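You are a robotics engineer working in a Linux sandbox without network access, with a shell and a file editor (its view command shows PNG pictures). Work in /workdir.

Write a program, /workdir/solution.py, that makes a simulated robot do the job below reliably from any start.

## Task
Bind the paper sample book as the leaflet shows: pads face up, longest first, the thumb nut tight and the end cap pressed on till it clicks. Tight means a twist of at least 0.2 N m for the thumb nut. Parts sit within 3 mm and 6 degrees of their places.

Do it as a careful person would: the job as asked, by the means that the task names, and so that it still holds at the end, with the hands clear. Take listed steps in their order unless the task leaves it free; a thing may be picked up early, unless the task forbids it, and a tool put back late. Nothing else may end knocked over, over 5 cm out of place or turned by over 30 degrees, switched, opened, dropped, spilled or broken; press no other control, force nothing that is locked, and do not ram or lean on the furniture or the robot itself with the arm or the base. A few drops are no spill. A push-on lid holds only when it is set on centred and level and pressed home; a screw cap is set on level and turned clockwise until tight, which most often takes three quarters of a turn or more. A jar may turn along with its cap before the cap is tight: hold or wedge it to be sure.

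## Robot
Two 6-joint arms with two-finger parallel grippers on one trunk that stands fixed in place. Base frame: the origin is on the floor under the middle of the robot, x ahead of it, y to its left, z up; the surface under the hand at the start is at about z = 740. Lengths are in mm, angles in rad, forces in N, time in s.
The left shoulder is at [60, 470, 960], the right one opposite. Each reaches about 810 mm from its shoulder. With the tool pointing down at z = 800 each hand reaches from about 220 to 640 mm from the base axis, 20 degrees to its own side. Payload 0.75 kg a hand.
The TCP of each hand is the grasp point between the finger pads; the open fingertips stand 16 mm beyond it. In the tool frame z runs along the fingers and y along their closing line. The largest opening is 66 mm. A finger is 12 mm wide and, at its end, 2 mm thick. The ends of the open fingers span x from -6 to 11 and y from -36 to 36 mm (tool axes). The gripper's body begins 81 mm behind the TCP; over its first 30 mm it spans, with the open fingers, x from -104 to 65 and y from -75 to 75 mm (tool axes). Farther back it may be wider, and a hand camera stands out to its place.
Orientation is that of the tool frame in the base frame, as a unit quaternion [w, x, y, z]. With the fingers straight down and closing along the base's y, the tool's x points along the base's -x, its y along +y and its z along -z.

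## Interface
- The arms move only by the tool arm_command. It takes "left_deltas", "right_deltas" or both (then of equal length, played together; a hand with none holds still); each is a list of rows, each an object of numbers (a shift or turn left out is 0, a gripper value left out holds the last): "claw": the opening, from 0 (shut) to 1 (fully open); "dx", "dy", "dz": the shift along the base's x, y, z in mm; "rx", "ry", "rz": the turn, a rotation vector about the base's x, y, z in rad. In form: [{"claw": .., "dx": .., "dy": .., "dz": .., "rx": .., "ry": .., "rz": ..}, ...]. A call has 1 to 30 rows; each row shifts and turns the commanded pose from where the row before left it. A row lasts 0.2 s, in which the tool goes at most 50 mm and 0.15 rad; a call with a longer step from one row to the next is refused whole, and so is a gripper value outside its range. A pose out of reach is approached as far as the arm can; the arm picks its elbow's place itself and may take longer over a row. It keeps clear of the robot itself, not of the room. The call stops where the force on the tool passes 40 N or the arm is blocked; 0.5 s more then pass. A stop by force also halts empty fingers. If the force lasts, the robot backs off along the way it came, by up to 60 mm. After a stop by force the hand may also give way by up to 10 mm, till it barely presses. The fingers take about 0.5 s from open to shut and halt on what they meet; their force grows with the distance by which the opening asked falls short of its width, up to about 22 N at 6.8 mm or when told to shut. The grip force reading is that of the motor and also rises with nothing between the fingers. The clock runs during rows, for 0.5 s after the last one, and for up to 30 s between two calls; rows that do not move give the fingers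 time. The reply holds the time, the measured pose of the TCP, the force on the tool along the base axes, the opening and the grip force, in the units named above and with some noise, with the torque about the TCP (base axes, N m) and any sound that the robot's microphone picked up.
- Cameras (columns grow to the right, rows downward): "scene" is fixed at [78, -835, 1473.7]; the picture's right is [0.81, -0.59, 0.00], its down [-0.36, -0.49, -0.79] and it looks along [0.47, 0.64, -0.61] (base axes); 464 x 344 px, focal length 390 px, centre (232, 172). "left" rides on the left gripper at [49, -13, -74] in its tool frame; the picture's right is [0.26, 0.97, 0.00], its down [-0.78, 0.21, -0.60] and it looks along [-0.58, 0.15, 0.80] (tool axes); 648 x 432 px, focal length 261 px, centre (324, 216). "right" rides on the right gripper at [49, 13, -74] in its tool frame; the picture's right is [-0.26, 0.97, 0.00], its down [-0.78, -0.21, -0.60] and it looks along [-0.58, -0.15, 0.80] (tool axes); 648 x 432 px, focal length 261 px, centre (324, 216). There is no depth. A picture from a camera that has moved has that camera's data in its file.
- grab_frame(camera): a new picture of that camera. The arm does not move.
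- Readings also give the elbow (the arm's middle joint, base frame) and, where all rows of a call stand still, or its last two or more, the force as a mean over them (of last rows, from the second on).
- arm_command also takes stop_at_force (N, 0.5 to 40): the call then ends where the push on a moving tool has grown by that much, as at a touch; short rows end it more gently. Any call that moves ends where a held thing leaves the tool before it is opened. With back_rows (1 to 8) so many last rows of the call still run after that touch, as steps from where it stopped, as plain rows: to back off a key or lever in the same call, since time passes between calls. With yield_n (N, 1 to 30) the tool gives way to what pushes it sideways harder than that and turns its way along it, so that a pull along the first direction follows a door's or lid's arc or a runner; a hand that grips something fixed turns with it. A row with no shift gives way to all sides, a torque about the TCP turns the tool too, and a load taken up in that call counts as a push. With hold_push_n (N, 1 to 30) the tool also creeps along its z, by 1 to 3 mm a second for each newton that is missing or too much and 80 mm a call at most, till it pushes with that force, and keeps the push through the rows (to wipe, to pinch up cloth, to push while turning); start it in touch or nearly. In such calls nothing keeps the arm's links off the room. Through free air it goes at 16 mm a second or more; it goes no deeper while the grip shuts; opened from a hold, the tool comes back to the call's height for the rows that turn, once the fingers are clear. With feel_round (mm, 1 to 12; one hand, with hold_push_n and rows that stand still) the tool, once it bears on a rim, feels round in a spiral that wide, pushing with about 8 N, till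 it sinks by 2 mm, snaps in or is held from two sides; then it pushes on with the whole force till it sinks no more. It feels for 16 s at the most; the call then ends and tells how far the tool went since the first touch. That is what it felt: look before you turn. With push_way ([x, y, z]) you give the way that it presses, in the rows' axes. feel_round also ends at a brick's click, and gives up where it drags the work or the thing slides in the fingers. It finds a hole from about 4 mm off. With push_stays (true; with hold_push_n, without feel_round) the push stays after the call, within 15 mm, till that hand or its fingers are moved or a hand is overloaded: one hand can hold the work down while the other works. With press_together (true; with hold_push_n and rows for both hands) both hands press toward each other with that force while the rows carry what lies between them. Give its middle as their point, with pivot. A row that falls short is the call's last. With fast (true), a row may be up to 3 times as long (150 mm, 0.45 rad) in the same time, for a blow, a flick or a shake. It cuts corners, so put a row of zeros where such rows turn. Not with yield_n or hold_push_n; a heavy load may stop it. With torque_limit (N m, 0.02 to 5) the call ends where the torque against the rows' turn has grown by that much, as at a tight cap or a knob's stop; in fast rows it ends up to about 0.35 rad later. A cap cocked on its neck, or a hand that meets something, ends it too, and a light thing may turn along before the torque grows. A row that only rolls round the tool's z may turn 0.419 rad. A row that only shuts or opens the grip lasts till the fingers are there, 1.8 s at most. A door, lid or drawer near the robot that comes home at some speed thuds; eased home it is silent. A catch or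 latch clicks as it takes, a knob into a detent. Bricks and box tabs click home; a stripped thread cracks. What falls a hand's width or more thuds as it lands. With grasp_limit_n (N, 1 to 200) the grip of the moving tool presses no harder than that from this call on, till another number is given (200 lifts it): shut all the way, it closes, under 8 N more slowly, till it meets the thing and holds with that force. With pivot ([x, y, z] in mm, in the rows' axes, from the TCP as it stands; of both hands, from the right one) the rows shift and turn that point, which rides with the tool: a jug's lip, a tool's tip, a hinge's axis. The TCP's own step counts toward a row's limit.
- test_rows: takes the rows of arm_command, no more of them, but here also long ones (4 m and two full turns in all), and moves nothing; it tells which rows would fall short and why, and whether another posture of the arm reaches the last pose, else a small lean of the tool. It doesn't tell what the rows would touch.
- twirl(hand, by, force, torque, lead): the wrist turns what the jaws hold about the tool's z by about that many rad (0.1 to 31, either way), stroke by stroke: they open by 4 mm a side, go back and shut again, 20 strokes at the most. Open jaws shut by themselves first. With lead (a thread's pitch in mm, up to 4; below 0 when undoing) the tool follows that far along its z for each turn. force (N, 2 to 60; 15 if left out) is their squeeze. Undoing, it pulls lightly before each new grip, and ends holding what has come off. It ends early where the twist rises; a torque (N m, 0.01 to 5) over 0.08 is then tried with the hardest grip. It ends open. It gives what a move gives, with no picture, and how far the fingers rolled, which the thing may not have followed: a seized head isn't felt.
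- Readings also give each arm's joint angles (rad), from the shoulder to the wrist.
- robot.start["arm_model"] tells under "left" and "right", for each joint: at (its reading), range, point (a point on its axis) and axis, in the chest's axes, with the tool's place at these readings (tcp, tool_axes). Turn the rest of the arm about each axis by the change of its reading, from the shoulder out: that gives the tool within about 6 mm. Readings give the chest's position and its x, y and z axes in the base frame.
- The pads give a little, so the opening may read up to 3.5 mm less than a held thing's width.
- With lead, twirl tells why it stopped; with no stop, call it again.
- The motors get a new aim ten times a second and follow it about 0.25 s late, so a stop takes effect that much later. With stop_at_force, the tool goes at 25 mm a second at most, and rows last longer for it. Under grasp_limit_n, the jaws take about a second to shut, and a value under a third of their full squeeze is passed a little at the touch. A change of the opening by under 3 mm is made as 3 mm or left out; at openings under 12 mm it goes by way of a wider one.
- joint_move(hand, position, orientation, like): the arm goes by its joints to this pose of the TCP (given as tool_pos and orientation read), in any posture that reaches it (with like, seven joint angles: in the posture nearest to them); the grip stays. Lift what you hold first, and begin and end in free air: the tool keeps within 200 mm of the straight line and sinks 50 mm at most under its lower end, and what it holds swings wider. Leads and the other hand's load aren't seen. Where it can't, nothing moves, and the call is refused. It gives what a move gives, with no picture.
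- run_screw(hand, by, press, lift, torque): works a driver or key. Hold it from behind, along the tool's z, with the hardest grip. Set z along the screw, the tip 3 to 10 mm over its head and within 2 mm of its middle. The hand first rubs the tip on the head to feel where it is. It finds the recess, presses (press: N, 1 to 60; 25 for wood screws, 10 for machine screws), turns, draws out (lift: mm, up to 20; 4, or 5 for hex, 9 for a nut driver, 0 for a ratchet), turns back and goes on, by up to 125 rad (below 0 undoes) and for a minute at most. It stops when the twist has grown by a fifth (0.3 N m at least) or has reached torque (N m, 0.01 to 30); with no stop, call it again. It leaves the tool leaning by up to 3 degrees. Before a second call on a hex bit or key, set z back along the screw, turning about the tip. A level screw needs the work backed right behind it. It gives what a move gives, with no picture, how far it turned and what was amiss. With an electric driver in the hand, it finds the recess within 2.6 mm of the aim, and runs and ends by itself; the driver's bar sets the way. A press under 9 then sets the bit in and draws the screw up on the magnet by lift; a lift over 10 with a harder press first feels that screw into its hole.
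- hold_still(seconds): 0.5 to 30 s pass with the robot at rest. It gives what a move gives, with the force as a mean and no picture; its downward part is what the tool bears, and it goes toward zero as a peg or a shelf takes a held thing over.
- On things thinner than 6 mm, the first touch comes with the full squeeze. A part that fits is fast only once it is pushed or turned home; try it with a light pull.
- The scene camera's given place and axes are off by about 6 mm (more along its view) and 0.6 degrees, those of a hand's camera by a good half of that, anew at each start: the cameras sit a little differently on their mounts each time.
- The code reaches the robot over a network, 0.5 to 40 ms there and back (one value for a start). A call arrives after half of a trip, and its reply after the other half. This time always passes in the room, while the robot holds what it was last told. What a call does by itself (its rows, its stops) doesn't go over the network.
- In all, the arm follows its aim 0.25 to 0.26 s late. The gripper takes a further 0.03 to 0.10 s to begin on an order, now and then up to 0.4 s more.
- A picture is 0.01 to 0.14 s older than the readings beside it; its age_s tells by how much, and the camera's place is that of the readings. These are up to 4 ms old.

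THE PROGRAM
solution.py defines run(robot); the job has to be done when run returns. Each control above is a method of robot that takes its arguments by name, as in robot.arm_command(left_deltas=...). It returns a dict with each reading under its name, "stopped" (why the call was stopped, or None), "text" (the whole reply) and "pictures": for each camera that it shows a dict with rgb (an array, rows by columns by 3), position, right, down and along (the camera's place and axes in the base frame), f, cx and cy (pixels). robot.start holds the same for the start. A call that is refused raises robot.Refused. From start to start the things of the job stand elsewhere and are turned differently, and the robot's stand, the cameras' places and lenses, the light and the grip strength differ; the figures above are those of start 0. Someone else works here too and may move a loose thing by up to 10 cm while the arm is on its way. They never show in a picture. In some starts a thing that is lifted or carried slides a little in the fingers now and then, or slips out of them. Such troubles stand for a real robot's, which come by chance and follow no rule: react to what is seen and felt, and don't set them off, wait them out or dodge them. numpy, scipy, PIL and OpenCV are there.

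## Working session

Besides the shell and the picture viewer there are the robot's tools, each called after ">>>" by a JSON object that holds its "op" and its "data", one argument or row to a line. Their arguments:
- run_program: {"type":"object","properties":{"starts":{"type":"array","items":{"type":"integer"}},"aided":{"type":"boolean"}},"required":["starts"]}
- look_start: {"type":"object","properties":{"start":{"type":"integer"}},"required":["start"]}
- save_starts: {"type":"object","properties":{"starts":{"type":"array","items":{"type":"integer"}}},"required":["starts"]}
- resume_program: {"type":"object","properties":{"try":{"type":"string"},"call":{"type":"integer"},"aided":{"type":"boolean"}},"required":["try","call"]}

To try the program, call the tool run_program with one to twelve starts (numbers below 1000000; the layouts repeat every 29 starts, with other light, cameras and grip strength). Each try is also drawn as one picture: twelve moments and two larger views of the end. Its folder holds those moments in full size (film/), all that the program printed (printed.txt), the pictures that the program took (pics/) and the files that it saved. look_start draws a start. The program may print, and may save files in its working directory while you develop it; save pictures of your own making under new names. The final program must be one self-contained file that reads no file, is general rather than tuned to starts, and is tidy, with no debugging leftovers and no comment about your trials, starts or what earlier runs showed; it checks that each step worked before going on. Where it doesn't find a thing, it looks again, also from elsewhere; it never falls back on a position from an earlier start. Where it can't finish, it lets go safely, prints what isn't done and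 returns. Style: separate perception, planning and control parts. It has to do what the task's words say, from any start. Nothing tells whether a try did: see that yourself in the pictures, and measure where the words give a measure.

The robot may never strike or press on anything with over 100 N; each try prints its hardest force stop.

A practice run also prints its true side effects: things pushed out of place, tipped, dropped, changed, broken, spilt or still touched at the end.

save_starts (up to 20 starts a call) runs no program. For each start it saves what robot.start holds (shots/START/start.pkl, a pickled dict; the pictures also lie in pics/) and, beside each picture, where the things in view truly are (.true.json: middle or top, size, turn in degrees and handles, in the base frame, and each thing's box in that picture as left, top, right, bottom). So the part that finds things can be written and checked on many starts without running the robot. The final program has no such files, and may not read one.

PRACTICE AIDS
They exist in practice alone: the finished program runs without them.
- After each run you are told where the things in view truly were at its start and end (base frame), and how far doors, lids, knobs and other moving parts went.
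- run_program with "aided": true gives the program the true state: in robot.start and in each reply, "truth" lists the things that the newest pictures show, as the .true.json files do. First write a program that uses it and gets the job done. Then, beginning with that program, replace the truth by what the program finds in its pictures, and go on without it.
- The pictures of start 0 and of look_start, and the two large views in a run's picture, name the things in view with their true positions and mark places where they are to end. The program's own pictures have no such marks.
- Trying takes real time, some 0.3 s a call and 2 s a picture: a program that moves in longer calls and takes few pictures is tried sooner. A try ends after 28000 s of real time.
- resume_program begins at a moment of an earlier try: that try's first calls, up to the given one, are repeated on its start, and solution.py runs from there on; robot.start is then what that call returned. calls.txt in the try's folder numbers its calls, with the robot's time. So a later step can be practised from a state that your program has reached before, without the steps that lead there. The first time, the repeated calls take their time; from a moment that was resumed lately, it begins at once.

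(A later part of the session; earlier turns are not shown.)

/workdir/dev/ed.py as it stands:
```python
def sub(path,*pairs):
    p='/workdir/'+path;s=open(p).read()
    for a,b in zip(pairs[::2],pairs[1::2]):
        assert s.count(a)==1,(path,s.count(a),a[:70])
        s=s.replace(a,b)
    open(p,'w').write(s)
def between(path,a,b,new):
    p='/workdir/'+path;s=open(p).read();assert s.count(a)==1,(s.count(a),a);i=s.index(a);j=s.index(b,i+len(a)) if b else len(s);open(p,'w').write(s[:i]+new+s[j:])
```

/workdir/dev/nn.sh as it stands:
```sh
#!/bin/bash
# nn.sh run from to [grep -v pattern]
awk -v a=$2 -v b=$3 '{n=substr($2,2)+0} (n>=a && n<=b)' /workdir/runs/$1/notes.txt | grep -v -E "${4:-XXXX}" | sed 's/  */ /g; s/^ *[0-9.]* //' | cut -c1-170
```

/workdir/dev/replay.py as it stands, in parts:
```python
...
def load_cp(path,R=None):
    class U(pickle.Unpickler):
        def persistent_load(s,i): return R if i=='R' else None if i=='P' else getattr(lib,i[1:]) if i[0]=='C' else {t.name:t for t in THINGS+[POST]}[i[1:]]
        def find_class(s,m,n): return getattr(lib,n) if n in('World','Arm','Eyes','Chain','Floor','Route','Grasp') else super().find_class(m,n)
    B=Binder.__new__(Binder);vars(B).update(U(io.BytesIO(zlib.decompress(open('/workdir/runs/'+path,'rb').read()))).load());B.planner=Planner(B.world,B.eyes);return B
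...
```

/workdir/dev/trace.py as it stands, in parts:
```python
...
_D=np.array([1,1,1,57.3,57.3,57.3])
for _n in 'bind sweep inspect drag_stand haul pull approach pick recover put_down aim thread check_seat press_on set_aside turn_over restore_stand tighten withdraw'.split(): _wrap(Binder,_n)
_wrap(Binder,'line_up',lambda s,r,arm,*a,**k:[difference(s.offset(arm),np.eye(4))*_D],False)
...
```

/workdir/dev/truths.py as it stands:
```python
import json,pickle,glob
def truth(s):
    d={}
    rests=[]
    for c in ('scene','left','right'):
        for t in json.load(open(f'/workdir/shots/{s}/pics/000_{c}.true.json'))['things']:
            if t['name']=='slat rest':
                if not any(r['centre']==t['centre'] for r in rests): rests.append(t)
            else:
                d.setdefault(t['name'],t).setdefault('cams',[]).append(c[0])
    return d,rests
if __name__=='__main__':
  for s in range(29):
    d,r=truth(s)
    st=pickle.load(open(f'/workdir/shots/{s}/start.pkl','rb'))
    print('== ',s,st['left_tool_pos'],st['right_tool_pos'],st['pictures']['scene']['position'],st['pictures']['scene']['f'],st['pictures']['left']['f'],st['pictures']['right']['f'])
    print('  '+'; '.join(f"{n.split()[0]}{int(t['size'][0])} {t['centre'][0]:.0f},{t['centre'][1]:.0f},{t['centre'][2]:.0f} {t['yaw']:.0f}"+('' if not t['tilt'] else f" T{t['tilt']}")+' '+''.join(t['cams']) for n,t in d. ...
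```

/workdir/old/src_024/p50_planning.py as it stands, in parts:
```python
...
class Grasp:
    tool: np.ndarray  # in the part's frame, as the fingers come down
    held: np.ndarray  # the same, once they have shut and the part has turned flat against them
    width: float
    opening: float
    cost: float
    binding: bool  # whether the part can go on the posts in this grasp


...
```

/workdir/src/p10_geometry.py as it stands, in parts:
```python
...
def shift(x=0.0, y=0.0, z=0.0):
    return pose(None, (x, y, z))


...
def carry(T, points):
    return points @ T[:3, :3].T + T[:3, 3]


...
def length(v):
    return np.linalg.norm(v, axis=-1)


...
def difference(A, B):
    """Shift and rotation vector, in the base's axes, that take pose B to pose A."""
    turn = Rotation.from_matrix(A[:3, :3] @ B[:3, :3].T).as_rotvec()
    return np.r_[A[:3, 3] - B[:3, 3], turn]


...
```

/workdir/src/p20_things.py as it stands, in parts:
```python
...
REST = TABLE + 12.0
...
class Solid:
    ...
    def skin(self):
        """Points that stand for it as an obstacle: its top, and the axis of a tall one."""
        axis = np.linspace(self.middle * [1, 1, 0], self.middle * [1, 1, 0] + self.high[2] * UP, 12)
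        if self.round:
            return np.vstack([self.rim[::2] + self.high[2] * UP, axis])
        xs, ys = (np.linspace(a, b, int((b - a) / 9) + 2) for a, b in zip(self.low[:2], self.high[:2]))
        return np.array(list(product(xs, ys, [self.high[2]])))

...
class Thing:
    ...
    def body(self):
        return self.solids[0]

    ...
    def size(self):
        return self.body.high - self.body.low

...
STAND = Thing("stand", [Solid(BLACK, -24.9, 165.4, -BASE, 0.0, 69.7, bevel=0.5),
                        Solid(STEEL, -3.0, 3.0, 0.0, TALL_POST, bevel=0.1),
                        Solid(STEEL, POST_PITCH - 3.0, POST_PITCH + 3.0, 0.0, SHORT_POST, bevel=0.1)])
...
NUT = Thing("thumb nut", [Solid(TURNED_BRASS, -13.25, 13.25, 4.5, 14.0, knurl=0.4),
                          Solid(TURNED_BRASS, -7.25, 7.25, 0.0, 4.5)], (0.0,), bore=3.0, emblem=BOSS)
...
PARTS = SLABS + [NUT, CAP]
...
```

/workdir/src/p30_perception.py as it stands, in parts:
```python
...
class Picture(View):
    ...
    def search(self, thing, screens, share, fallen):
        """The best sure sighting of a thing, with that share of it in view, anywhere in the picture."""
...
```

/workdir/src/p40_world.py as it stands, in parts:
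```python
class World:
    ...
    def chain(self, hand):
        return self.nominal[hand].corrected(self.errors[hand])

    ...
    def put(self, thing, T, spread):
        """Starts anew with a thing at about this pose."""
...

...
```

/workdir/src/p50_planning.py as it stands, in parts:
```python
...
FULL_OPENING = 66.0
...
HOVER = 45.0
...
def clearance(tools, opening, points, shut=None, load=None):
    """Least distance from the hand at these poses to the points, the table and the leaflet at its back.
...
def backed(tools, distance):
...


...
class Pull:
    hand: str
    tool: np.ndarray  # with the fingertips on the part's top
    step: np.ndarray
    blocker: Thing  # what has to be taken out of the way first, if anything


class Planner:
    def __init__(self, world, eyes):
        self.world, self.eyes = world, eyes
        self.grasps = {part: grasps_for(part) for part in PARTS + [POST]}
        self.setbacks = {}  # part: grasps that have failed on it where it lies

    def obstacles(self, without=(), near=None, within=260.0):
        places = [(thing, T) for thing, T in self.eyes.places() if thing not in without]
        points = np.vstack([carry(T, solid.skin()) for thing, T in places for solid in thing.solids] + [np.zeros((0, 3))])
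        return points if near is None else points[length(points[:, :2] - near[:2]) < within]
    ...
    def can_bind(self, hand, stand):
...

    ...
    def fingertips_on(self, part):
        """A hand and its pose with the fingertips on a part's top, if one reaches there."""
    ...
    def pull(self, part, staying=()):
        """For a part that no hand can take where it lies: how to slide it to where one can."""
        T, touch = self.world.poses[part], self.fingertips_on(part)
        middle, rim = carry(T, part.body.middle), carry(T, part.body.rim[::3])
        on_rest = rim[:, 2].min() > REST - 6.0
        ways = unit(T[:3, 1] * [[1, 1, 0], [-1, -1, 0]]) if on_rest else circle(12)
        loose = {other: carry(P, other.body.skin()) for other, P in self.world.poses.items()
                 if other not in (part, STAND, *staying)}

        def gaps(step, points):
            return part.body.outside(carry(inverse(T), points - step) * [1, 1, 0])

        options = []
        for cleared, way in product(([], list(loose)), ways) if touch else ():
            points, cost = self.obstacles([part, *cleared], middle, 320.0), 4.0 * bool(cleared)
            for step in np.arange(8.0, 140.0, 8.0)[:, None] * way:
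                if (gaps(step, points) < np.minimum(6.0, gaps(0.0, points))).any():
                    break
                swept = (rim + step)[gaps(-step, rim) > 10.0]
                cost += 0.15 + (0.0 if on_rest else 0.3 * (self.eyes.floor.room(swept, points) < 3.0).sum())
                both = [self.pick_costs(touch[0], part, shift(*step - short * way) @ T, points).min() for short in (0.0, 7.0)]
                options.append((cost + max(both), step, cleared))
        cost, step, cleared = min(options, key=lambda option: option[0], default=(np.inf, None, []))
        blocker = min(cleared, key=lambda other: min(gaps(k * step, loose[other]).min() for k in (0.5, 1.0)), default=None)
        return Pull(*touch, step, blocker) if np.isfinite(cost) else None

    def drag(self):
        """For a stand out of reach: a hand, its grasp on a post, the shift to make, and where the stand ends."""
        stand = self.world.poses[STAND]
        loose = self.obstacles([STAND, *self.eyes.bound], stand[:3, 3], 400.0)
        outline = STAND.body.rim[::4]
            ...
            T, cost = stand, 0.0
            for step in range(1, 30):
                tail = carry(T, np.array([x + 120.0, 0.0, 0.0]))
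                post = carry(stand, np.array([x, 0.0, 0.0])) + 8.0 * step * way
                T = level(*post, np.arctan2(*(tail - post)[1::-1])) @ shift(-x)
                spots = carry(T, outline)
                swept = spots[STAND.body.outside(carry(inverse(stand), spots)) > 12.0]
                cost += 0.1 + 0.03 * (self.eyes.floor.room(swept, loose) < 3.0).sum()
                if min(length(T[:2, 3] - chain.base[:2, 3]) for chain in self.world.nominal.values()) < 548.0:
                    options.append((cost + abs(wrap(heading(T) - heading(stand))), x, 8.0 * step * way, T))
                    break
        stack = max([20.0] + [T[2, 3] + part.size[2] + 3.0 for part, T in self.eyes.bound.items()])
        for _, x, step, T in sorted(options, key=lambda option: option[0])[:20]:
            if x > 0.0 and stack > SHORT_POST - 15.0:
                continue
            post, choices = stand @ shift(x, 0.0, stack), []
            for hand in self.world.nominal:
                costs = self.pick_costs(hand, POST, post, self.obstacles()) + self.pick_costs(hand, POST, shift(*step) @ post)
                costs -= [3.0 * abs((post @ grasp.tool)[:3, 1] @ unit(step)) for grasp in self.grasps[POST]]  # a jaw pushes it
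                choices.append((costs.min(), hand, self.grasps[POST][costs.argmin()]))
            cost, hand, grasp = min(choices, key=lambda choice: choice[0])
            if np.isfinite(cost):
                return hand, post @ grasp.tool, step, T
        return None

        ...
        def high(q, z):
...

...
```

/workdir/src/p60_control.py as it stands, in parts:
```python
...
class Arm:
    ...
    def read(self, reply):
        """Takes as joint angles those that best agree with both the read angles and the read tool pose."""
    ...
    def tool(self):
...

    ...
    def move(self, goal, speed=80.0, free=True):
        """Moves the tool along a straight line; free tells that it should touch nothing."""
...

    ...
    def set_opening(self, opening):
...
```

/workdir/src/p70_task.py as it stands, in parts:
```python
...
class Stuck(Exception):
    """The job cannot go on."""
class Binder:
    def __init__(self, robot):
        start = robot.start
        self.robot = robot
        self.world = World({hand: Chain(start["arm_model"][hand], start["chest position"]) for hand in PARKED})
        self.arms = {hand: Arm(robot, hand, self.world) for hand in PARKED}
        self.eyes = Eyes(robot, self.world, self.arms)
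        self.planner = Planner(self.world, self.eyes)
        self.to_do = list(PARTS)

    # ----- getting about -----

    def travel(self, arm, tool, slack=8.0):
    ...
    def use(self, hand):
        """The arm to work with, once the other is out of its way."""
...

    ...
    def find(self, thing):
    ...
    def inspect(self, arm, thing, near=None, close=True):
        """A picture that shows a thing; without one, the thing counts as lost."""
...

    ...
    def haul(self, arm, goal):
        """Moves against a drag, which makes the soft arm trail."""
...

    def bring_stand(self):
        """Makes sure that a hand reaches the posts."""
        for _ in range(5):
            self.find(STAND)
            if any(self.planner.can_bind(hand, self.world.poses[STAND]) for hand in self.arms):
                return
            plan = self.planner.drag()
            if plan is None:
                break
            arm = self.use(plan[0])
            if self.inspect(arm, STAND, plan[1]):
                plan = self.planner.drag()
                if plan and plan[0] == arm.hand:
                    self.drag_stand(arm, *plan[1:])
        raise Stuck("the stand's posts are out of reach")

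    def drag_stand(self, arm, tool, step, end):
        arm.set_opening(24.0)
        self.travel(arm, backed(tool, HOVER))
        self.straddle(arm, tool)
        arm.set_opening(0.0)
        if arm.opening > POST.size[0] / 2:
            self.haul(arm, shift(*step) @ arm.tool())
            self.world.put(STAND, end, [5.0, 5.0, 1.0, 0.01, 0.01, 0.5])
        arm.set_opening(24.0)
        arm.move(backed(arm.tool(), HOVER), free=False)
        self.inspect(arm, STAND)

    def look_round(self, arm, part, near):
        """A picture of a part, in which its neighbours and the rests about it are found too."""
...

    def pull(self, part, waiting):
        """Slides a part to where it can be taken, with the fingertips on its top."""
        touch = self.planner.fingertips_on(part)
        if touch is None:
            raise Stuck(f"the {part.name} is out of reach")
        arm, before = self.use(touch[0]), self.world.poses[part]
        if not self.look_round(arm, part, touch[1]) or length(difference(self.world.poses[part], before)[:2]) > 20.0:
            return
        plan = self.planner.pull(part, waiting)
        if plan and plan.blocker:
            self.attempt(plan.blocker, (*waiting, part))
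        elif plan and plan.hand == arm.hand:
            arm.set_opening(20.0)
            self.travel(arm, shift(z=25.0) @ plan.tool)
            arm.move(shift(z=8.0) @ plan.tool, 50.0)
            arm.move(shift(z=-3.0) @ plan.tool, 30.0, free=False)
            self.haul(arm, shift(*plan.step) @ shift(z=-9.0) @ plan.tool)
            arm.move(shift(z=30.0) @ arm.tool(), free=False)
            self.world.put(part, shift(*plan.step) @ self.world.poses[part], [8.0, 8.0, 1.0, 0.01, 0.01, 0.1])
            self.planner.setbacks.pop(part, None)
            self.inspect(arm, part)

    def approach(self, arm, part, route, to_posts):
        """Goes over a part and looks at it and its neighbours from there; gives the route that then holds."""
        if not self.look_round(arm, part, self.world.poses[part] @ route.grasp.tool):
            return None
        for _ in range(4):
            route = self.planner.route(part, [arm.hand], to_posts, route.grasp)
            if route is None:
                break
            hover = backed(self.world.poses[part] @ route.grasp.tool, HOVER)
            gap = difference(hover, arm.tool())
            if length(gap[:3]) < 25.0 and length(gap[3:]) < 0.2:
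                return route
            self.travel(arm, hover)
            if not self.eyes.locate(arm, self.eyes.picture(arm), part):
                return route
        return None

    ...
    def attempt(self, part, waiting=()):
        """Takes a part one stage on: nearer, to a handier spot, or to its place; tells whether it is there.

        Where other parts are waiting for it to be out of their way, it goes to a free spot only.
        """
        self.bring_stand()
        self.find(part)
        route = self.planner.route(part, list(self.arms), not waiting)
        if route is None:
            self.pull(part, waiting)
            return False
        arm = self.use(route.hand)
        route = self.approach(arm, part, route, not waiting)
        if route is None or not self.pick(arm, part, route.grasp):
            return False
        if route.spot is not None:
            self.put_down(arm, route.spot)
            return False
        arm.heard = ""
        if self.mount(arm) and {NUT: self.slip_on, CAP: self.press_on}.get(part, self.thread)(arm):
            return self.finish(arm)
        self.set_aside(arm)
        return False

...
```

```bash
cd /workdir/dev; ./nn.sh 029_start10 352 420 'turn \[' | head -100; cat r5.py; cat replay.py; cat lib.py
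```

```text
#352 < move L (409.5,308.9,797.8 y90.1 s22.6) [ 5.2 -2.7 5.78 -0.37 -1.14 0.35] [-2.90 2.20 -9.80]
#352 > pull red []
#352 > inspect L red (695.5,192.0,776.0 y156.5 s40.1)
#354 < move L (669.0,203.5,810.5 y156.5 s40.1) [-1.64 -0.13 -6.62 0.39 0.69 0.01] [-4.30 1.60 4.50]
#355 < observe l red sh1.00 sc0.97 sp0.01 mk1.00 (700.0,216.2,752.0 y-91.6 s0.0)
#355 < inspect pic
#355 < pull pull[left (695.4,192.0,776.0 y156.5 s40.1) [-111.96 3.05 0. ] None]
#358 < move L (695.4,192.0,801.0 y156.5 s40.1) [-0.59 -0.23 -4.38 0.24 0.32 -0.12] [6.20 -2.40 6.60]
#359 < move L (695.4,192.0,784.0 y156.5 s40.1) [-2.97 1.09 -7.25 0.48 1.05 0.1 ] [-21.70 8.20 7.70]
#360 < move L (695.4,192.0,773.0 y156.5 s40.1) [ 2.68 -0.91 4.07 0.14 -0.25 -0.11] [-24.00 9.50 7.80]
#360 > haul L (583.4,195.0,767.0 y156.5 s40.1)
#361 < move L (583.4,195.0,767.0 y156.5 s40.1) [ 3.6 -2.13 6.53 -0.15 -0.63 -0.04] [14.70 -9.70 -11.50]
#362 < move L (579.8,197.1,767.0 y156.5 s40.1) [ 4.45 -2.43 7.59 -0.39 -0.9 0.12] [13.50 -9.40 -12.20]
#363 < move L (584.3,194.7,804.6 y156.6 s41.1) [ 2.03 -2.41 6.14 -0.37 -0.6 0.05] [11.00 -6.40 -10.60]
#363 > inspect L red
#366 < move L (571.6,193.3,822.1 y180.0 s17.2) [ 1.54 -1.68 1.77 -0.2 -0.3 -0.15] [-3.40 2.30 3.60]
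#367 < observe l red sh1.00 sc0.97 sp0.01 mk1.00 (700.4,215.4,752.0 y-91.7 s0.0)
#367 < inspect pic
#367 > pull red []
#367 > inspect L red (695.7,191.1,776.0 y156.4 s40.1)
#369 < move L (669.1,202.7,810.5 y156.4 s40.1) [ 1.18 -0.56 1.33 -0.13 -0.07 -0.09] [-20.70 9.40 5.00]
#370 < observe l red sh1.00 sc1.00 sp0.01 mk1.00 (700.2,216.0,752.0 y-91.5 s0.0)
#370 < inspect pic
#370 < pull pull[left (695.6,191.7,776.0 y156.5 s40.1) [-111.96 3.02 -0. ] None]
#373 < move L (695.6,191.7,801.0 y156.5 s40.1) [ 1.72 -0.98 3.27 -0.2 -0.47 0.11] [-12.20 5.00 5.70]
#374 < move L (695.6,191.7,784.0 y156.5 s40.1) [ 1.27 -0.4 2.36 -0.45 -0.27 -0.2 ] [-17.50 5.10 5.70]
#375 < move L (695.6,191.7,773.0 y156.5 s40.1) [ 1.68 -0.73 3.89 0.1 -0.5 -0.21] [-19.60 7.90 7.70]
#375 > haul L (583.7,194.8,767.0 y156.5 s40.1)
#376 < move L (583.7,194.8,767.0 y156.5 s40.1) [ 3.41 -3.36 5.69 -0.04 -0.47 0.07] [14.80 -9.80 -11.90]
#377 < move L (580.2,198.1,767.0 y156.5 s40.1) [ 3.44 -2.99 6.77 -0.27 -0.79 -0.25] [9.80 -5.80 -12.10]
#378 < move L (583.7,195.1,803.8 y156.2 s40.9) [ 2.91 -1.31 5.79 -0.23 -0.67 0.25] [13.50 -8.10 -12.10]
#378 > inspect L red
#381 < move L (571.9,193.1,822.1 y180.0 s17.2) [-0.2 0.46 -0.56 0.35 -0.11 0.2 ] [-5.20 2.80 3.20]
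#382 < observe l red sh1.00 sc0.99 sp0.01 mk1.00 (699.7,215.4,752.0 y-91.6 s0.0)
#382 < inspect pic
#382 > pull red []
#382 > inspect L red (695.0,191.2,776.0 y156.4 s40.1)
#384 < move L (668.4,202.8,810.5 y156.4 s40.1) [ 0.4 -1.6 2.22 -0.09 -0.25 0.11] [-14.00 4.10 5.30]
#385 < observe l red sh1.00 sc0.96 sp0.01 mk1.00 (699.2,216.0,752.0 y-91.6 s0.0)
#385 < inspect pic
#385 < pull pull[left (694.6,191.7,776.0 y156.4 s40.1) [-111.95 3.21 -0. ] None]
#388 < move L (694.6,191.7,801.0 y156.4 s40.1) [ 0.35 -0.58 -2.04 -0. 0.11 0.04] [-5.40 1.00 4.00]
#389 < move L (694.6,191.7,784.0 y156.4 s40.1) [-0.76 -0.16 -2.06 0.06 0.44 -0.13] [0.10 -0.60 5.30]
#390 < move L (694.6,191.7,773.0 y156.4 s40.1) [ 0.74 0.25 3.77 0.28 -0.26 0.31] [-16.20 7.10 7.40]
#390 > haul L (582.6,194.9,767.0 y156.4 s40.1)
#391 T red [695. 190. 755. -92. 0.] -> [692. 191. 755. -92. 0.]
#391 < move L (582.6,194.9,767.0 y156.4 s40.1) [ 2.55 -2.25 4.57 -0.48 -0.68 -0.29] [13.30 -8.50 -11.50]
#392 < move L (580.1,197.1,767.0 y156.4 s40.1) [ 2.78 -3.03 6.69 -0.47 -0.64 -0.07] [12.90 -7.50 -12.10]
#393 < move L (582.8,194.1,803.7 y156.5 s40.9) [ 2.19 -1.87 5.91 -0.33 -0.59 0.19] [14.70 -10.00 -10.60]
#393 > inspect L red
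#396 < move L (570.8,193.2,822.1 y180.0 s17.2) [ 1. -0.47 2.6 0.21 -0.44 0.14] [-0.30 0.60 3.70]
#397 < observe l red sh1.00 sc0.97 sp0.01 mk1.00 (697.3,215.7,752.0 y-92.6 s0.0)
#397 < inspect pic
#397 > pull red []
#397 > inspect L red (692.2,191.5,776.0 y156.3 s40.1)
#399 < move L (665.6,203.1,810.5 y156.3 s40.1) [ 2.26 -0.76 2.68 -0.2 -0.66 0.12] [-21.90 8.80 4.10]
#400 < observe l red sh1.00 sc1.00 sp0.01 mk1.00 (697.3,216.4,752.0 y-92.4 s0.0)
#400 < inspect pic
#400 < pull pull[left (692.3,192.2,776.0 y156.4 s40.1) [-111.9 4.78 -0. ] None]
#403 < move L (692.3,192.2,801.0 y156.4 s40.1) [ 1.04 0.06 3.23 0.09 -0.14 0.33] [-12.30 5.80 5.10]
#404 < move L (692.3,192.2,784.0 y156.4 s40.1) [-1.01 0.14 -0.51 0.22 0.4 0.15] [-22.50 8.20 6.30]
#405 < move L (692.3,192.2,773.0 y156.4 s40.1) [ 2.18 -1.57 3.29 -0.18 -0.27 -0.09] [-24.70 8.40 8.40]
#405 > haul L (580.4,197.0,767.0 y156.4 s40.1)
#406 < move L (580.4,197.0,767.0 y156.4 s40.1) [ 2.98 -2.56 5.82 -0.71 -0.83 -0.57] [12.50 -8.90 -11.50]
#407 < move L (577.4,199.5,767.0 y156.4 s40.1) [ 3.2 -2.65 6.46 -0.55 -0.83 -0.26] [12.40 -8.30 -11.80]
#408 < move L (580.6,196.9,803.5 y156.3 s41.1) [ 2.32 -2.39 5.82 -0.47 -0.69 -0.19] [12.70 -8.60 -10.60]
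#408 > inspect L red
#411 < move L (568.6,195.3,822.1 y180.0 s17.2) [ 3.3 -1.01 2.43 -0.21 -0.87 0.13] [-20.10 11.80 1.20]
#412 < observe l red sh1.00 sc0.97 sp0.01 mk1.00 (697.3,216.0,752.0 y-92.5 s0.0)
#412 < inspect pic
#412 > pull red []
#412 > inspect L red (692.2,191.8,776.0 y156.4 s40.1)
#414 < move L (665.6,203.4,810.5 y156.4 s40.1) [ 1.73 -0.55 3.29 0.06 -0.69 -0.1 ] [-23.00 9.00 4.00]
#415 < observe l red sh1.00 sc1.00 sp0.01 mk1.00 (697.0,216.3,752.0 y-92.5 s0.0)
#415 < inspect pic
#415 < pull pull[left (691.9,192.1,776.0 y156.4 s40.1) [-111.9 4.82 -0. ] None]
#418 < move L (691.9,192.1,801.0 y156.4 s40.1) [ 1.64 -0.15 2.4 -0.23 -0.31 0.05] [-26.70 8.80 3.30]
#419 < move L (691.9,192.1,784.0 y156.4 s40.1) [ 1.18 0.26 2.17 0.18 -0.36 -0.14] [-12.00 6.70 5.80]
#420 < move L (691.9,192.1,773.0 y156.4 s40.1) [ 2.46 -1.16 3.5 -0.44 -0.62 0.35] [-22.70 8.20 7.00]
#420 > haul L (580.0,196.9,767.0 y156.4 s40.1)
from lib import *
import truths
def fake(s):
    st=start(s);W=World({h:Chain(st['arm_model'][h],st['chest position']) for h in('left','right')});W.poses=truth_at(s)
    class E:
        bound={};floor=Floor();rails=np.zeros((0,3))
        def places(s): return list(W.poses.items())
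    e=E();e.floor.bare[:]=1;e.floor.bare[e.floor.cells[...,0]<195]=0
    for r in truths.truth(s)[1]:
        T=level(*r['centre'],np.radians(r['yaw']));c=carry(inverse(T),e.floor.cells.reshape(-1,3)).reshape(e.floor.cells.shape)
        e.floor.bare[(np.abs(c[...,0])<r['size'][0]/2)&(np.abs(c[...,1])<r['size'][1]/2)]=0
    return W,Planner(W,e)
def att(W,P,p,out,waiting=()):
    r=P.route(p,list(W.nominal),not waiting)
    if r is None:
        t=time.time();u=P.pull(p,waiting)
        if u is None: out.append(p.name[:3]+':NOPULL');return True
        if u.blocker: out.append(f'[{p.name[:3]}<');att(W,P,u.blocker,out,(*waiting,p));out.append(']');return False
        out.append(f"{p.name[:3]}:PULL{length(u.step):.0f}(l{np.pi-slope(u.tool):.1f} sp{W.chain(u.hand).solve(u.tool)[1]:.0f} {time.time()-t:.0f}s)");W.poses[p]=shift(*u.step)@W.poses[p];return False
    out.append(p.name[:3]+f":{r.hand[0]}{'s' if r.spot is not None else ''}{r.cost:.0f}")
    if r.spot is not None: W.poses[p]=r.spot;return False
    return True
if __name__=='__main__':
  for s in map(int,sys.argv[1:]) if sys.argv[1:] else range(29):
    W,P=fake(s);out=[]
    if not any(P.can_bind(h,W.poses[STAND]) for h in W.nominal):
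        d=P.drag();out.append('drag '+(f'{d[0]} {d[2][:2].round()}' if d else 'NONE'))
        if d: W.poses[STAND]=d[-1]
    for p in PARTS:
        if p not in W.poses: continue
        for k in range(8):
            if att(W,P,p,out): break
        del W.poses[p]
    print(s,' '.join(o for o in out if len(o)>6 or ':' not in o),flush=True)
"""replay a logged run through the current sources; hooks may be added by the importer"""
from lib import *
import lib,os
class Done(BaseException): pass
class Fake:
    class Refused(Exception): pass
    def __init__(s,run,stop=10**9):
        s.L=pickle.load(open(f'/workdir/runs/{run}/log.pkl','rb'));s.i=0;s.start=s.L[0][2];s.stop=stop
    def __getattr__(s,name):
        def call(**kw):
            s.i+=1
            if s.i>=len(s.L) or s.i>s.stop: raise Done
            n,k,r,_=s.L[s.i]
            if n!=name: print('diverged at',s.i,name,n);raise Done
            if isinstance(r,str): raise s.Refused(r)
            return r
        return call
def replay(run,stop=10**9,onpic=None,cp=None):
    import re
    R=Fake(run,stop)
    if cp:
        R.i=int(re.search(r'#(\d+) +checkpoint '+cp,open(f'/workdir/runs/{run}/notes.txt').read()).group(1));B=load_cp(f'{run}/cp_{cp}.pkl',R)
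        B.work=lambda:[B.bind(p) for p in PARTS if p not in B.eyes.bound]
    else: B=Binder(R)
    lib.note=lib.checkpoint=lambda *a:None
    if onpic:
        f=B.eyes.picture
        def g(arm,*a,**k):
            p=f(arm,*a,**k);onpic(R.i,B,arm,p);return p
        B.eyes.picture=g
    try: B.work()
    except (Done,Stuck): pass
    return B
import io,zlib
def load_cp(path,R=None):
    class U(pickle.Unpickler):
        def persistent_load(s,i): return R if i=='R' else None if i=='P' else getattr(lib,i[1:]) if i[0]=='C' else {t.name:t for t in THINGS+[POST]}[i[1:]]
        def find_class(s,m,n): return getattr(lib,n) if n in('World','Arm','Eyes','Chain','Floor','Route','Grasp') else super().find_class(m,n)
    B=Binder.__new__(Binder);vars(B).update(U(io.BytesIO(zlib.decompress(open('/workdir/runs/'+path,'rb').read()))).load());B.planner=Planner(B.world,B.eyes);return B
def at(B,run,i,_c={}):
    """picture i of a run, seen with the state B"""
    if run not in _c: _c[run]=pickle.load(open(f'/workdir/runs/{run}/log.pkl','rb'))
    L=_c[run];hand=L[i][1]['camera'];arm=B.arms[hand]
    j=max(k for k in range(i) if isinstance(L[k][2],dict) and hand+'_tool_pos' in L[k][2]);arm.read(L[j][2])
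    class R:
        def grab_frame(s,**k): return L[i][2]
    arm.swaying=False;B.eyes.robot=R();return arm,B.eyes.picture(arm)
import glob,pickle,json,sys,time
for _f in sorted(glob.glob(__import__('os').environ.get('SRC','/workdir/src')+'/p*.py')): exec(compile(open(_f).read(),_f,'exec'))
np.set_printoptions(precision=2,suppress=True,linewidth=170)
def qT(r,h):
    q=r[h+'_orientation'];return pose(Rotation.from_quat([q[1],q[2],q[3],q[0]]).as_matrix(),r[h+'_tool_pos'])
def camT(p): return from_axes([p['right'],p['down'],p['along']],p['position'])
def start(s): return pickle.load(open(f'/workdir/shots/{s}/start.pkl','rb'))
def true_poses(things):
    out={}
    for t in things:
        for th in THINGS:
            if t['name'].split()[0]==th.name.split()[0] or (th is STAND and 'stand' in t['name']):
                T=level(*t['centre'],np.radians(t['yaw']))@shift(-th.body.middle[0]);T[2,3]=t['foot_top_z'][0]-th.body.low[2];out[th]=T
    return out
def truth_at(s):
    return true_poses([t for c in('scene','left','right') for t in json.load(open(f'/workdir/shots/{s}/pics/000_{c}.true.json'))['things']])
def draw(pic,sights,scale=2,mask=True):
    im=np.clip(pic.image*170,0,255).astype(np.uint8)
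    if mask: im[pic.clear==0,2]=np.maximum(im[pic.clear==0,2],80)
    im=cv2.resize(im,None,fx=scale,fy=scale,interpolation=cv2.INTER_CUBIC)[:,:,::-1].copy()
    for f in sights:
        if f is None: continue
        for u,m in zip(pic.project(carry(f.pose,f.edges.points)),f.matched):
            cv2.circle(im,tuple(np.round((u+.5)*scale-.5).astype(int).tolist()),1,(0,255,0) if m else (0,0,255),-1)
    return im
def sheet(ims,cols,out='/workdir/v/m.png'):
    ims=list(ims)
    while len(ims)%cols: ims.append(ims[0]*0)
    cv2.imwrite(out,np.vstack([np.hstack(ims[i:i+cols]) for i in range(0,len(ims),cols)]))
```

```bash
cd /workdir/dev; cat > pl.py <<'E'
import sys,re,glob,numpy as np
np.set_printoptions(precision=1,suppress=True,linewidth=200)
for pat in sys.argv[1:]:
  for d in sorted(glob.glob(f'/workdir/runs/{pat}*')):
    N=open(d+'/notes.txt').read().split('\n')
    for i,l in enumerate(N):
        if '> pull' in l: part=l.split()[4]
        m=re.search(r'< pull pull\[(\w+) \((.*?)\) \[(.*?)\] None',l)
        if m:
            seg=[]
            for k in N[i+1:i+40]:
                if '> inspect' in k: break
                seg.append(k)
            h=[j for j,k in enumerate(seg) if '> haul' in k]
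            if not h: continue
            E=lambda k:np.array(re.search(r'\[(.*?)\]',k).group(1).split(),float)
            before=[E(k)[2] for k in seg[:h[0]] if '< move' in k][-2:];after=[E(k)[2] for k in seg[h[0]:] if '< move' in k][:-1]
            obs=lambda ks:[np.array(re.search(r'\((.*?) y',k).group(1).split(','),float) for k in ks if '< observe' in k and k.split()[5]==part]
            a,b=obs(N[:i])[-1],(obs(N[i:i+80])+[np.zeros(3)])[0]
            st=np.array(m.group(3).split(),float)
            print(d[-11:],part,m.group(1)[0],m.group(2),'plan %.0f got %.0f'%(np.linalg.norm(st),np.linalg.norm((b-a)[:2])),np.array(before),np.array(after), 'STOP' if any('stopped' in k for k in seg) else '')
E
python3 pl.py 024 026 029
```

```text
026_start10 red l 694.5,192.9,776.0 y156.5 s40.1 plan 112 got 87 [-5.   3.5] [9.2 8.6] 
026_start13 red l 717.7,250.0,776.1 y161.1 s40.1 plan 120 got 119 [-1.1  3.9] [10.6 10.4] 
026_start14 pink r 670.7,-277.6,776.5 y-162.3 s28.6 plan 64 got 59 [-3.3  2.9] [9.5 9. ] 
026_start14 red l 701.6,294.7,776.3 y164.7 s34.4 plan 80 got 77 [0.  3.3] [9.7 9.1] 
026_start15 red l 682.7,242.2,776.4 y159.7 s34.4 plan 104 got 101 [2.  3.6] [ 9.7 10.3] 
026_start16 blue r 592.9,-59.3,776.4 y-142.4 s34.4 plan 88 got 87 [-3.6  3.9] [ 9.8 10. ] 
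026_start19 blue l 676.4,189.2,776.6 y155.3 s34.4 plan 88 got 84 [-3.6  3.3] [9.6 9.3] 
026_start19 red l 703.8,359.7,776.5 y170.1 s28.6 plan 96 got 92 [-4.9  3.6] [9.3 9. ] 
026_start21 blue l 647.1,155.9,776.5 y151.3 s34.4 plan 80 got 80 [-1.6  2.9] [9.3 9.8] 
/026_start8 pink r 680.8,-343.0,776.6 y-167.9 s28.6 plan 56 got 51 [-6.2  3.9] [9.4 9.6] 
/026_start8 blue l 641.2,61.5,775.6 y144.8 s45.8 plan 96 got 27 [0.6 3.8] [-3.5] 
/026_start8 blue l 616.7,63.4,776.0 y143.8 s40.1 plan 64 got 62 [2.7 3.2] [9.2 9.4] 
029_start10 red l 695.4,192.0,776.0 y156.5 s40.1 plan 112 got 1 [-7.2  4.1] [6.5 7.6] 
029_start10 red l 695.6,191.7,776.0 y156.5 s40.1 plan 112 got 1 [2.4 3.9] [5.7 6.8] 
029_start10 red l 694.6,191.7,776.0 y156.4 s40.1 plan 112 got 2 [-2.1  3.8] [4.6 6.7] 
029_start10 red l 692.3,192.2,776.0 y156.4 s40.1 plan 112 got 0 [-0.5  3.3] [5.8 6.5] 
029_start10 red l 691.9,192.1,776.0 y156.4 s40.1 plan 112 got 1 [2.2 3.5] [6.5 6.8] 
029_start10 red l 690.4,192.0,776.0 y156.3 s40.1 plan 112 got 0 [1.2 3.6] [6.5 1.7] 
029_start10 red l 689.7,192.1,776.0 y156.3 s40.1 plan 112 got 1 [0.  3.6] [6.8 7. ] 
029_start10 red l 690.0,191.9,776.0 y156.3 s40.1 plan 112 got 0 [-0.   3.5] [6.6 7.4] 
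029_start10 red l 689.7,192.0,776.0 y156.3 s40.1 plan 112 got 3 [1.  3.7] [3.9] 
029_start10 red l 686.8,192.3,776.0 y156.2 s40.1 plan 104 got 7 [1.7 3.5] [4.5] 
029_start10 red l 681.9,192.4,776.4 y156.1 s34.4 plan 96 got 79 [-1.2  3.7] [9.3 8.8] 
029_start13 red l 718.4,250.6,776.1 y161.3 s40.1 plan 120 got 119 [0.2 3.5] [10.7 10.6] 
029_start13 red l 255.8,239.6,763.5 y-141.3 s5.7 plan 48 got 47 [0.6 2.5] [8.2 8. ] 
029_start23 blue l 608.1,65.9,776.4 y143.5 s34.4 plan 88 got 89 [-0.4  3.7] [9.8 9.6] 
029_start23 red l 666.1,244.1,776.5 y159.5 s28.6 plan 64 got 64 [-1.5  3.7] [9.7 9.6] 
029_start24 blue l 671.6,174.2,776.4 y153.8 s34.4 plan 80 got 81 [2.  3.3] [9.4 9. ] 
029_start25 purple r 240.0,-139.4,764.4 y-28.8 s17.2 plan 48 got 42 [-1.1  2.9] [8.7 8.9] 
029_start26 pink r 649.7,-273.7,776.6 y-161.6 s22.9 plan 56 got 54 [-0.6  2.6] [8.8 8.9] 
029_start26 red l 686.7,336.8,776.6 y168.0 s28.6 plan 56 got 38 [-5.8  2.9] [9.  8.4] 
029_start28 thumb r 584.6,-120.3,771.5 y153.8 s22.9 plan 96 got 2 [0.7 4. ] [-3.7] 
029_start28 thumb r 584.9,-120.0,771.6 y-86.2 s28.6 plan 88 got 1 [-2.9  4.7] [20.2] STOP
029_start28 thumb r 585.3,-118.8,771.6 y153.9 s22.9 plan 80 got 6 [-3.9  3.6] [-4.5] 
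029_start28 thumb r 582.1,-112.5,771.0 y154.1 s40.1 plan 80 got 0 [3.9 6.7] [-2.7] 
029_start28 thumb r 582.2,-112.4,771.0 y154.1 s40.1 plan 80 got 1 [-5.   7.5] [-2.5] 
029_start28 thumb r 581.8,-112.7,771.0 y154.1 s40.1 plan 88 got 0 [-2.4  9.1] [-1.] 
029_start28 thumb r 581.7,-112.3,771.0 y154.1 s40.1 plan 80 got 0 [2.4 8.8] [-3.] 
029_start28 thumb r 581.6,-112.4,771.0 y154.1 s40.1 plan 80 got 0 [6.2 7.6] [-2.6] 
029_start28 thumb r 581.9,-112.1,771.0 y154.1 s40.1 plan 88 got 0 [-3.4  7.5] [-2.7] 
029_start28 thumb r 582.2,-112.5,771.0 y154.1 s40.1 plan 88 got 0 [-4.2  8.7] [-3.] 
029_start29 pink r 680.7,-285.8,776.6 y-163.2 s28.6 plan 64 got 62 [-3.2  4. ] [9.7 9.5] 
029_start29 cover l 667.6,337.1,774.6 y167.4 s28.6 plan 64 got 55 [0.7 3.4] [9.3 9.2] 
029_start29 red l 748.1,327.1,776.0 y168.0 s40.1 plan 136 got 134 [-0.4  3.2] [9.8 9.8] 
029_start35 pink r 610.5,-183.3,776.5 y-152.5 s28.6 plan 16 got 11 [-1.2  3.1] [8.8 9.2] 
029_start35 blue l 677.7,202.1,776.3 y156.3 s34.4 plan 88 got 63 [-4.4  5. ] [9.5 9.7] 
029_start35 blue l 597.7,197.3,776.6 y152.9 s22.9 plan 40 got 34 [-0.3  3.1] [9.  8.4] 
029_start35 red l 645.5,358.3,776.5 y169.0 s22.9 plan 8 got 1 [0.  2.9] [9.1 8.6] 
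029_start35 red l 644.4,358.5,776.6 y169.0 s22.9 plan 8 got 5 [-1.6  3. ] [9.1 9. ] 
029_start35 red l 480.8,137.5,770.5 y111.8 s11.5 plan 40 got 37 [4.6 3.5] [10.2 10.7] 
029_start37 pink r 681.3,-344.4,776.5 y-168.0 s28.6 plan 56 got 50 [-2.2  3.5] [9.1 9. ] 
029_start37 blue l 641.8,60.4,775.6 y144.8 s45.8 plan 96 got 40 [-1.5  3.7] [-3.] 
029_start40 blue l 629.9,168.6,776.6 y152.0 s28.6 plan 64 got 62 [-4.6  3.6] [9.6 9.6] 
```

```bash
cd /workdir/dev; cat ed.py; python3 r5.py > /tmp/r5_before.txt 2>&1; cat /tmp/r5_before.txt
```

```text
def sub(path,*pairs):
    p='/workdir/'+path;s=open(p).read()
    for a,b in zip(pairs[::2],pairs[1::2]):
        assert s.count(a)==1,(path,s.count(a),a[:70])
        s=s.replace(a,b)
    open(p,'w').write(s)
def between(path,a,b,new):
    p='/workdir/'+path;s=open(p).read();assert s.count(a)==1,(s.count(a),a);i=s.index(a);j=s.index(b,i+len(a)) if b else len(s);open(p,'w').write(s[:i]+new+s[j:])
0 whi:ls11 [pin< ora:rs10 ] pin:PULL64(l0.5 sp62 0s) blu:ls11 gre:ls10 pur:ls11 [red< cov:PULL64(l0.5 sp80 0s) ] [red< cov:ls11 ] red:PULL136(l0.7 sp30 0s) red:ls13 thu:rs9
1 whi:ls12 pin:PULL16(l0.4 sp77 0s) blu:ls16 pur:ls10 red:ls10 cov:ls10 thu:ls11 end:rs11
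2 whi:ls12 [pin< ora:rs10 ] [pin< thu:rs10 ] pin:PULL72(l0.5 sp65 0s) blu:PULL88(l0.6 sp54 0s) blu:ls12 gre:ls11 pur:ls11 red:ls11 cov:ls11 cla:rs10 end:rs10
3 drag left [-145.  -84.] whi:ls13 pin:rs12 yel:rs11 blu:ls12 gre:ls12 pur:ls12 red:ls12 cov:ls12 end:ls11
4 whi:rs12 pin:PULL24(l0.4 sp70 0s) blu:rs11 gre:ls10 pur:ls10 red:ls10 cov:ls10 thu:rs10
5 whi:ls13 pin:rs12 blu:PULL96(l0.7 sp40 0s) blu:ls13 gre:ls11 pur:ls11 red:PULL16(l0.5 sp70 0s) red:ls14 cov:ls11 cla:rs13 thu:ls10 end:rs12
6 drag left [-40.  40.] pin:PULL16(l0.4 sp63 0s) pin:rs14 yel:rs11 blu:PULL88(l0.6 sp45 0s) ora:rs11 cre:rs11 red:PULL16(l0.4 sp85 0s) cla:rs11 thu:rs10
7 drag right [-28. -28.] whi:ls11 blu:ls13 gre:ls10 pur:ls10 red:ls10 cov:ls10 thu:rs10
8 whi:ls13 [pin< ora:rs10 ] pin:PULL56(l0.5 sp76 0s) blu:PULL96(l0.8 sp39 0s) blu:ls12 gre:ls11 pur:ls10 red:ls12 cov:ls10 thu:rs10 end:rs9
9 drag left [-42. -24.] whi:ls14 blu:PULL88(l0.7 sp50 0s) blu:ls13 gre:ls12 pur:ls12 red:ls12 cov:ls11 cla:rs14 thu:rs12 end:ls12
10 blu:rs13 [red< cov:ls12 ] red:PULL112(l0.7 sp45 0s) thu:rs10
11 drag left [-48. -28.] pin:rs12 blu:PULL64(l0.5 sp57 0s) blu:ls12 red:ls11 thu:rs11 end:rs13
12 whi:rs14 blu:ls14 gre:rs11 pur:ls13 red:ls13 cov:ls12 cla:rs12 thu:rs11
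13 whi:ls12 blu:ls13 gre:ls11 pur:ls12 [red< cov:ls14 ] red:PULL128(l0.7 sp39 0s) red:ls12 thu:rs11
14 whi:ls12 [pin< ora:rs11 ] pin:PULL64(l0.5 sp58 0s) blu:ls14 gre:ls11 pur:ls11 [red< cov:ls11 ] red:PULL88(l0.6 sp50 0s) red:ls12 thu:rs10
15 whi:ls12 blu:rs14 gre:ls11 pur:ls11 [red< cov:ls11 ] red:PULL104(l0.6 sp63 0s) red:ls14 thu:rs10
16 blu:PULL88(l0.6 sp46 0s) pur:ls11 red:PULL8(l0.5 sp54 0s) red:ls14 cov:ls11 thu:ls9
17 whi:ls12 [pin< ora:rs11 ] pin:PULL56(l0.4 sp66 0s) blu:ls15 gre:ls11 pur:ls11 red:ls11 cov:ls11 thu:rs9
18 drag left [-28.  48.] [pin< ora:rs12 ] pin:PULL72(l0.5 sp52 0s) pin:rs13 yel:rs12 blu:PULL80(l0.6 sp59 0s) cre:rs11 cla:rs11 end:rs11
19 blu:PULL88(l0.6 sp46 0s) [red< cov:ls10 ] red:PULL96(l0.5 sp53 0s) thu:ls10
20 whi:ls12 pin:rs12 blu:ls13 gre:ls11 pur:ls11 red:ls12 cov:ls11 thu:rs11
21 drag right [-48.  83.] pin:rs11 yel:rs11 blu:PULL88(l0.6 sp51 0s) ora:rs11 cre:rs11 cla:rs12 thu:rs12 end:rs10
22 whi:rs12 blu:rs13 pur:ls11 red:ls11 cov:ls10 thu:rs10
23 whi:ls12 pin:rs13 blu:PULL96(l0.7 sp46 0s) blu:ls12 gre:ls10 pur:ls10 [red< cov:ls10 ] red:PULL80(l0.6 sp63 0s) red:ls12 thu:rs10
24 drag right [-74. -74.] whi:ls12 pin:rs12 yel:rs10 blu:PULL80(l0.6 sp46 0s) blu:ls12 gre:ls11 ora:rs10 pur:ls11 red:ls11 cov:ls11
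25 whi:rs12 blu:rs13 pur:ls11 red:ls12 cov:ls11 thu:rs10
26 drag right [-32.  55.] [pin< ora:rs11 ] pin:PULL56(l0.4 sp66 0s) [red< cov:ls10 ] red:PULL56(l0.5 sp62 0s) thu:rs10 end:rs10
27 whi:ls12 blu:ls14 gre:ls11 pur:ls11 red:ls12 cov:ls11
28 whi:ls12 pin:rs14 blu:rs14 gre:ls10 pur:ls10 red:ls10 cov:ls10 thu:rs14
```

```bash
cd /workdir/dev; cat > /tmp/e.py <<'E'
from ed import *
P='src/p50_planning.py';K='src/p70_task.py'
sub(P,'''    step: np.ndarray
    blocker''','''    opening: float
    step: np.ndarray
    blocker''',
'''where it lies

    def obstacles(self, without=(), near=None, within=260.0):
        places = [(thing, T) for thing, T in self.eyes.places() if thing not in without]''',
'''where it lies
        self.overlooked = []

    def obstacles(self, without=(), near=None, within=260.0):
        places = [(thing, T) for thing, T in self.eyes.places() if thing not in (*without, *self.overlooked)]''',
'''        on_rest = rim[:, 2].min() > REST - 6.0
''','''        on_rest, opening = rim[:, 2].min() > REST - 6.0, 0.0 if part.body.round else 20.0
''',
'''                if (gaps(step, points) < np.minimum(6.0, gaps(0.0, points))).any():
                    break
''','''                hand_room = clearance(shift(*step) @ touch[1], opening, points[points[:, 2] > REST + 20.0])
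                if hand_room[0] < 2.0 or (gaps(step, points) < np.minimum(6.0, gaps(0.0, points))).any():
                    break
''',
'''        return Pull(*touch, step, blocker) if np.isfinite(cost) else None

    def drag(self):
        """For a stand out of reach: a hand, its grasp on a post, the shift to make, and where the stand ends."""
        stand = self.world.poses[STAND]
''','''        return Pull(*touch, opening, step, blocker) if np.isfinite(cost) else None

    def hindered(self, part):
        """The tool poses that would take or slide a part, were the stand not there."""
        free = copy.copy(self)
        free.overlooked = [STAND, *self.eyes.bound]
        route = free.route(part, list(self.world.nominal), False)
        if route:
            return np.array([backed(self.world.poses[part] @ route.grasp.tool, back) for back in (0.0, HOVER)])
        pull = free.pull(part)
        return pull and np.array([shift(*share * pull.step) @ pull.tool for share in (0.0, 0.5, 1.0)])

    def serves(self, stand, wanted):
        """Whether a stand at this pose is well within reach and leaves room for the wanted tool poses, if any."""
        near = min(length(stand[:2, 3] - chain.base[:2, 3]) for chain in self.world.nominal.values())
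        if wanted is None or near > 548.0:
            return near <= 548.0
        points = np.vstack([carry(stand, solid.skin()) for solid in STAND.solids])
        return (clearance(wanted, FULL_OPENING, points) >= np.minimum(20.0, clearance(wanted, FULL_OPENING, []))).all()

    def drag(self, wanted=None):
        """For a stand out of reach or in the way: a hand, its grasp on a post, the shift, and where the stand ends."""
        stand = self.world.poses[STAND]
''',
'''                if min(length(T[:2, 3] - chain.base[:2, 3]) for chain in self.world.nominal.values()) < 548.0:
''','''                if self.serves(T, wanted):
''',
'''[T[2, 3] + part.size[2] + 3.0 for part''','''[T[2, 3] + part.body.high[2] + 3.0 for part''',
'''            if np.isfinite(cost):
                return hand, post''','''            if np.isfinite(cost) and any(self.can_bind(hand, T) for hand in self.world.nominal):
                return hand, post''')
between(K,'    def bring_stand(self):','    def drag_stand(','''    def bring_stand(self):
        """Makes sure that a hand reaches the posts."""
        for _ in range(5):
            self.find(STAND)
            if any(self.planner.can_bind(hand, self.world.poses[STAND]) for hand in self.arms):
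                return
            if not self.move_stand():
                break
        raise Stuck("the stand's posts are out of reach")

    def move_stand(self, wanted=None):
        """Drags the stand within reach, and clear of wanted tool poses; tells whether there is a way to."""
        plan = self.planner.drag(wanted)
        if plan is None:
            return False
        arm = self.use(plan[0])
        if self.inspect(arm, STAND, plan[1]):
            plan = self.planner.drag(wanted)
            if plan and plan[0] == arm.hand:
                self.drag_stand(arm, *plan[1:])
        return True

''')
between(K,'    def pull(self, part, waiting):','    def approach(','''    def free(self, part, waiting):
        """Sees to a part that no hand can take: the stand gets out of its way, or it is slid to a better place."""
        if part.body.round or self.planner.pull(part, waiting) is None:
            wanted = self.planner.hindered(part)
            if wanted is not None and not self.planner.serves(self.world.poses[STAND], wanted) and self.move_stand(wanted):
                return
        touch = self.planner.fingertips_on(part)
        if touch is None:
            raise Stuck(f"the {part.name} is out of reach")
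        arm, before = self.use(touch[0]), self.world.poses[part]
        if self.look_round(arm, part, touch[1]) and length(difference(self.world.poses[part], before)[:2]) < 20.0:
            plan = self.planner.pull(part, waiting)
            if plan and plan.blocker:
                self.attempt(plan.blocker, (*waiting, part))
            elif plan and plan.hand == arm.hand:
                self.pull(arm, part, plan)

    def pull(self, arm, part, plan):
        """Slides a part with the fingertips on its top; where they slip, they press harder the next time."""
        goal = shift(*plan.step) @ self.world.poses[part]
        arm.set_opening(plan.opening)
        self.travel(arm, shift(z=25.0) @ plan.tool)
        arm.move(shift(z=8.0) @ plan.tool, 50.0)
        arm.move(shift(z=-3.0) @ plan.tool, 30.0, free=False)
        self.haul(arm, shift(*plan.step) @ shift(z=-self.presses[part]) @ plan.tool)
        arm.move(shift(z=30.0) @ arm.tool(), free=False)
        self.world.put(part, goal, [8.0, 8.0, 1.0, 0.01, 0.01, 0.1])
        self.planner.setbacks.pop(part, None)
        if self.inspect(arm, part) and length(difference(self.world.poses[part], goal)[:2]) > length(plan.step) / 2:
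            self.presses[part] = min(self.presses[part] + 6.0, 24.0)

''')
sub(K,'''            self.pull(part, waiting)
''','''            self.free(part, waiting)
''','''        self.to_do = list(PARTS)
''','''        self.to_do = list(PARTS)
        self.presses = dict.fromkeys(PARTS, 12.0)  # how far under a part's top the soft arm aims to slide it
''')
E
PYTHONPATH=. python3 /tmp/e.py; sed -i "s/'bind sweep inspect drag_stand haul pull approach/'bind sweep inspect drag_stand haul free move_stand pull approach/" trace.py; python3 r5.py > /tmp/r5_after.txt 2>&1; diff <(sed 's/ [0-9]*s)/)/g' /tmp/r5_before.txt) <(sed 's/ [0-9]*s)/)/g' /tmp/r5_after.txt)
cat > /tmp/t.py <<'E'
from replay import *
B=load_cp('029_start28/cp_thumb.pkl');P=B.planner
B.world.poses[NUT][:2,3]=584,-120
print(P.route(NUT,['left','right']),P.pull(NUT))
t=time.time();w=P.hindered(NUT);print(w[0],P.serves(B.world.poses[STAND],w));d=P.drag(w);print(d,time.time()-t)
B.world.poses[STAND]=d[-1];r=P.route(NUT,['left','right']);print(r.cost,r.hand,r.spot)
E
PYTHONPATH=. python3 /tmp/t.py
```

```text
Traceback (most recent call last):
  File "/tmp/t.py", line 1, in <module>
    from replay import *
  File "/workdir/dev/replay.py", line 2, in <module>
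    from lib import *
  File "/workdir/dev/lib.py", line 2, in <module>
    for _f in sorted(glob.glob(__import__('os').environ.get('SRC','/workdir/src')+'/p*.py')): exec(compile(open(_f).read(),_f,'exec'))
                                                                                              ~~~~^^^^^^^^^^^^^^^^^^^^^^^^^^^^^^^^^^^^
  File "/workdir/src/p10_geometry.py", line 8, in <module>
    import cv2
ModuleNotFoundError: No module named 'cv2'
```

```bash
cd /workdir/dev; cp /tmp/t.py t0.py; python3 t0.py; cat /tmp/r5_after.txt | head -3
```

```text
Route(hand='right', grasp=Grasp(tool=array([[-0.21,  0.97,  0.15, -2.15],
       [ 0.8 ,  0.26, -0.55,  8.02],
       [-0.56,  0.  , -0.83, 21.39],
       [ 0.  ,  0.  ,  0.  ,  1.  ]]), width=np.float64(26.5), cost=np.float64(0.72), binding=np.False_, up=array([0., 0., 1.])), cost=np.float64(14.457318246451322), spot=array([[  0.5 ,  -0.87,   0.  , 332.  ],
       [  0.87,   0.5 ,   0.  , -24.  ],
       [  0.  ,   0.  ,   1.  , 740.  ],
       [  0.  ,   0.  ,   0.  ,   1.  ]])) Pull(hand='right', tool=array([[  -0.83,    0.44,    0.35,  584.84],
       [   0.41,    0.9 ,   -0.17, -120.42],
       [  -0.39,    0.  ,   -0.92,  771.48],
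       [   0.  ,    0.  ,    0.  ,    1.  ]]), opening=0.0, step=array([-40.  ,  69.28,   0.  ]), blocker=None)
[[  -0.69   -0.67    0.29  580.13]
 [  -0.61    0.74    0.26 -123.47]
 [  -0.39    0.     -0.92  761.48]
 [   0.      0.      0.      1.  ]] False
None 2.0696046352386475
0 whi:ls11 [pin< ora:rs10 ] pin:PULL64(l0.5 sp62 0s) blu:ls11 gre:ls10 pur:ls11 [red< cov:PULL64(l0.5 sp80 0s) ] [red< cov:ls11 ] red:PULL136(l0.7 sp30 0s) red:ls13 thu:rs9
1 whi:ls12 pin:PULL16(l0.4 sp77 0s) blu:ls16 pur:ls10 red:ls10 cov:ls10 thu:ls11 end:rs11
2 whi:ls12 [pin< ora:rs10 ] [pin< thu:rs10 ] pin:PULL72(l0.5 sp65 0s) blu:PULL88(l0.6 sp54 0s) blu:ls12 gre:ls11 pur:ls11 red:ls11 cov:ls11 cla:rs10 end:rs10Traceback (most recent call last):
  File "/workdir/dev/t0.py", line 6, in <module>
    B.world.poses[STAND]=d[-1];r=P.route(NUT,['left','right']);print(r.cost,r.hand,r.spot)
                         ~^^^^
TypeError: 'NoneType' object is not subscriptable
```

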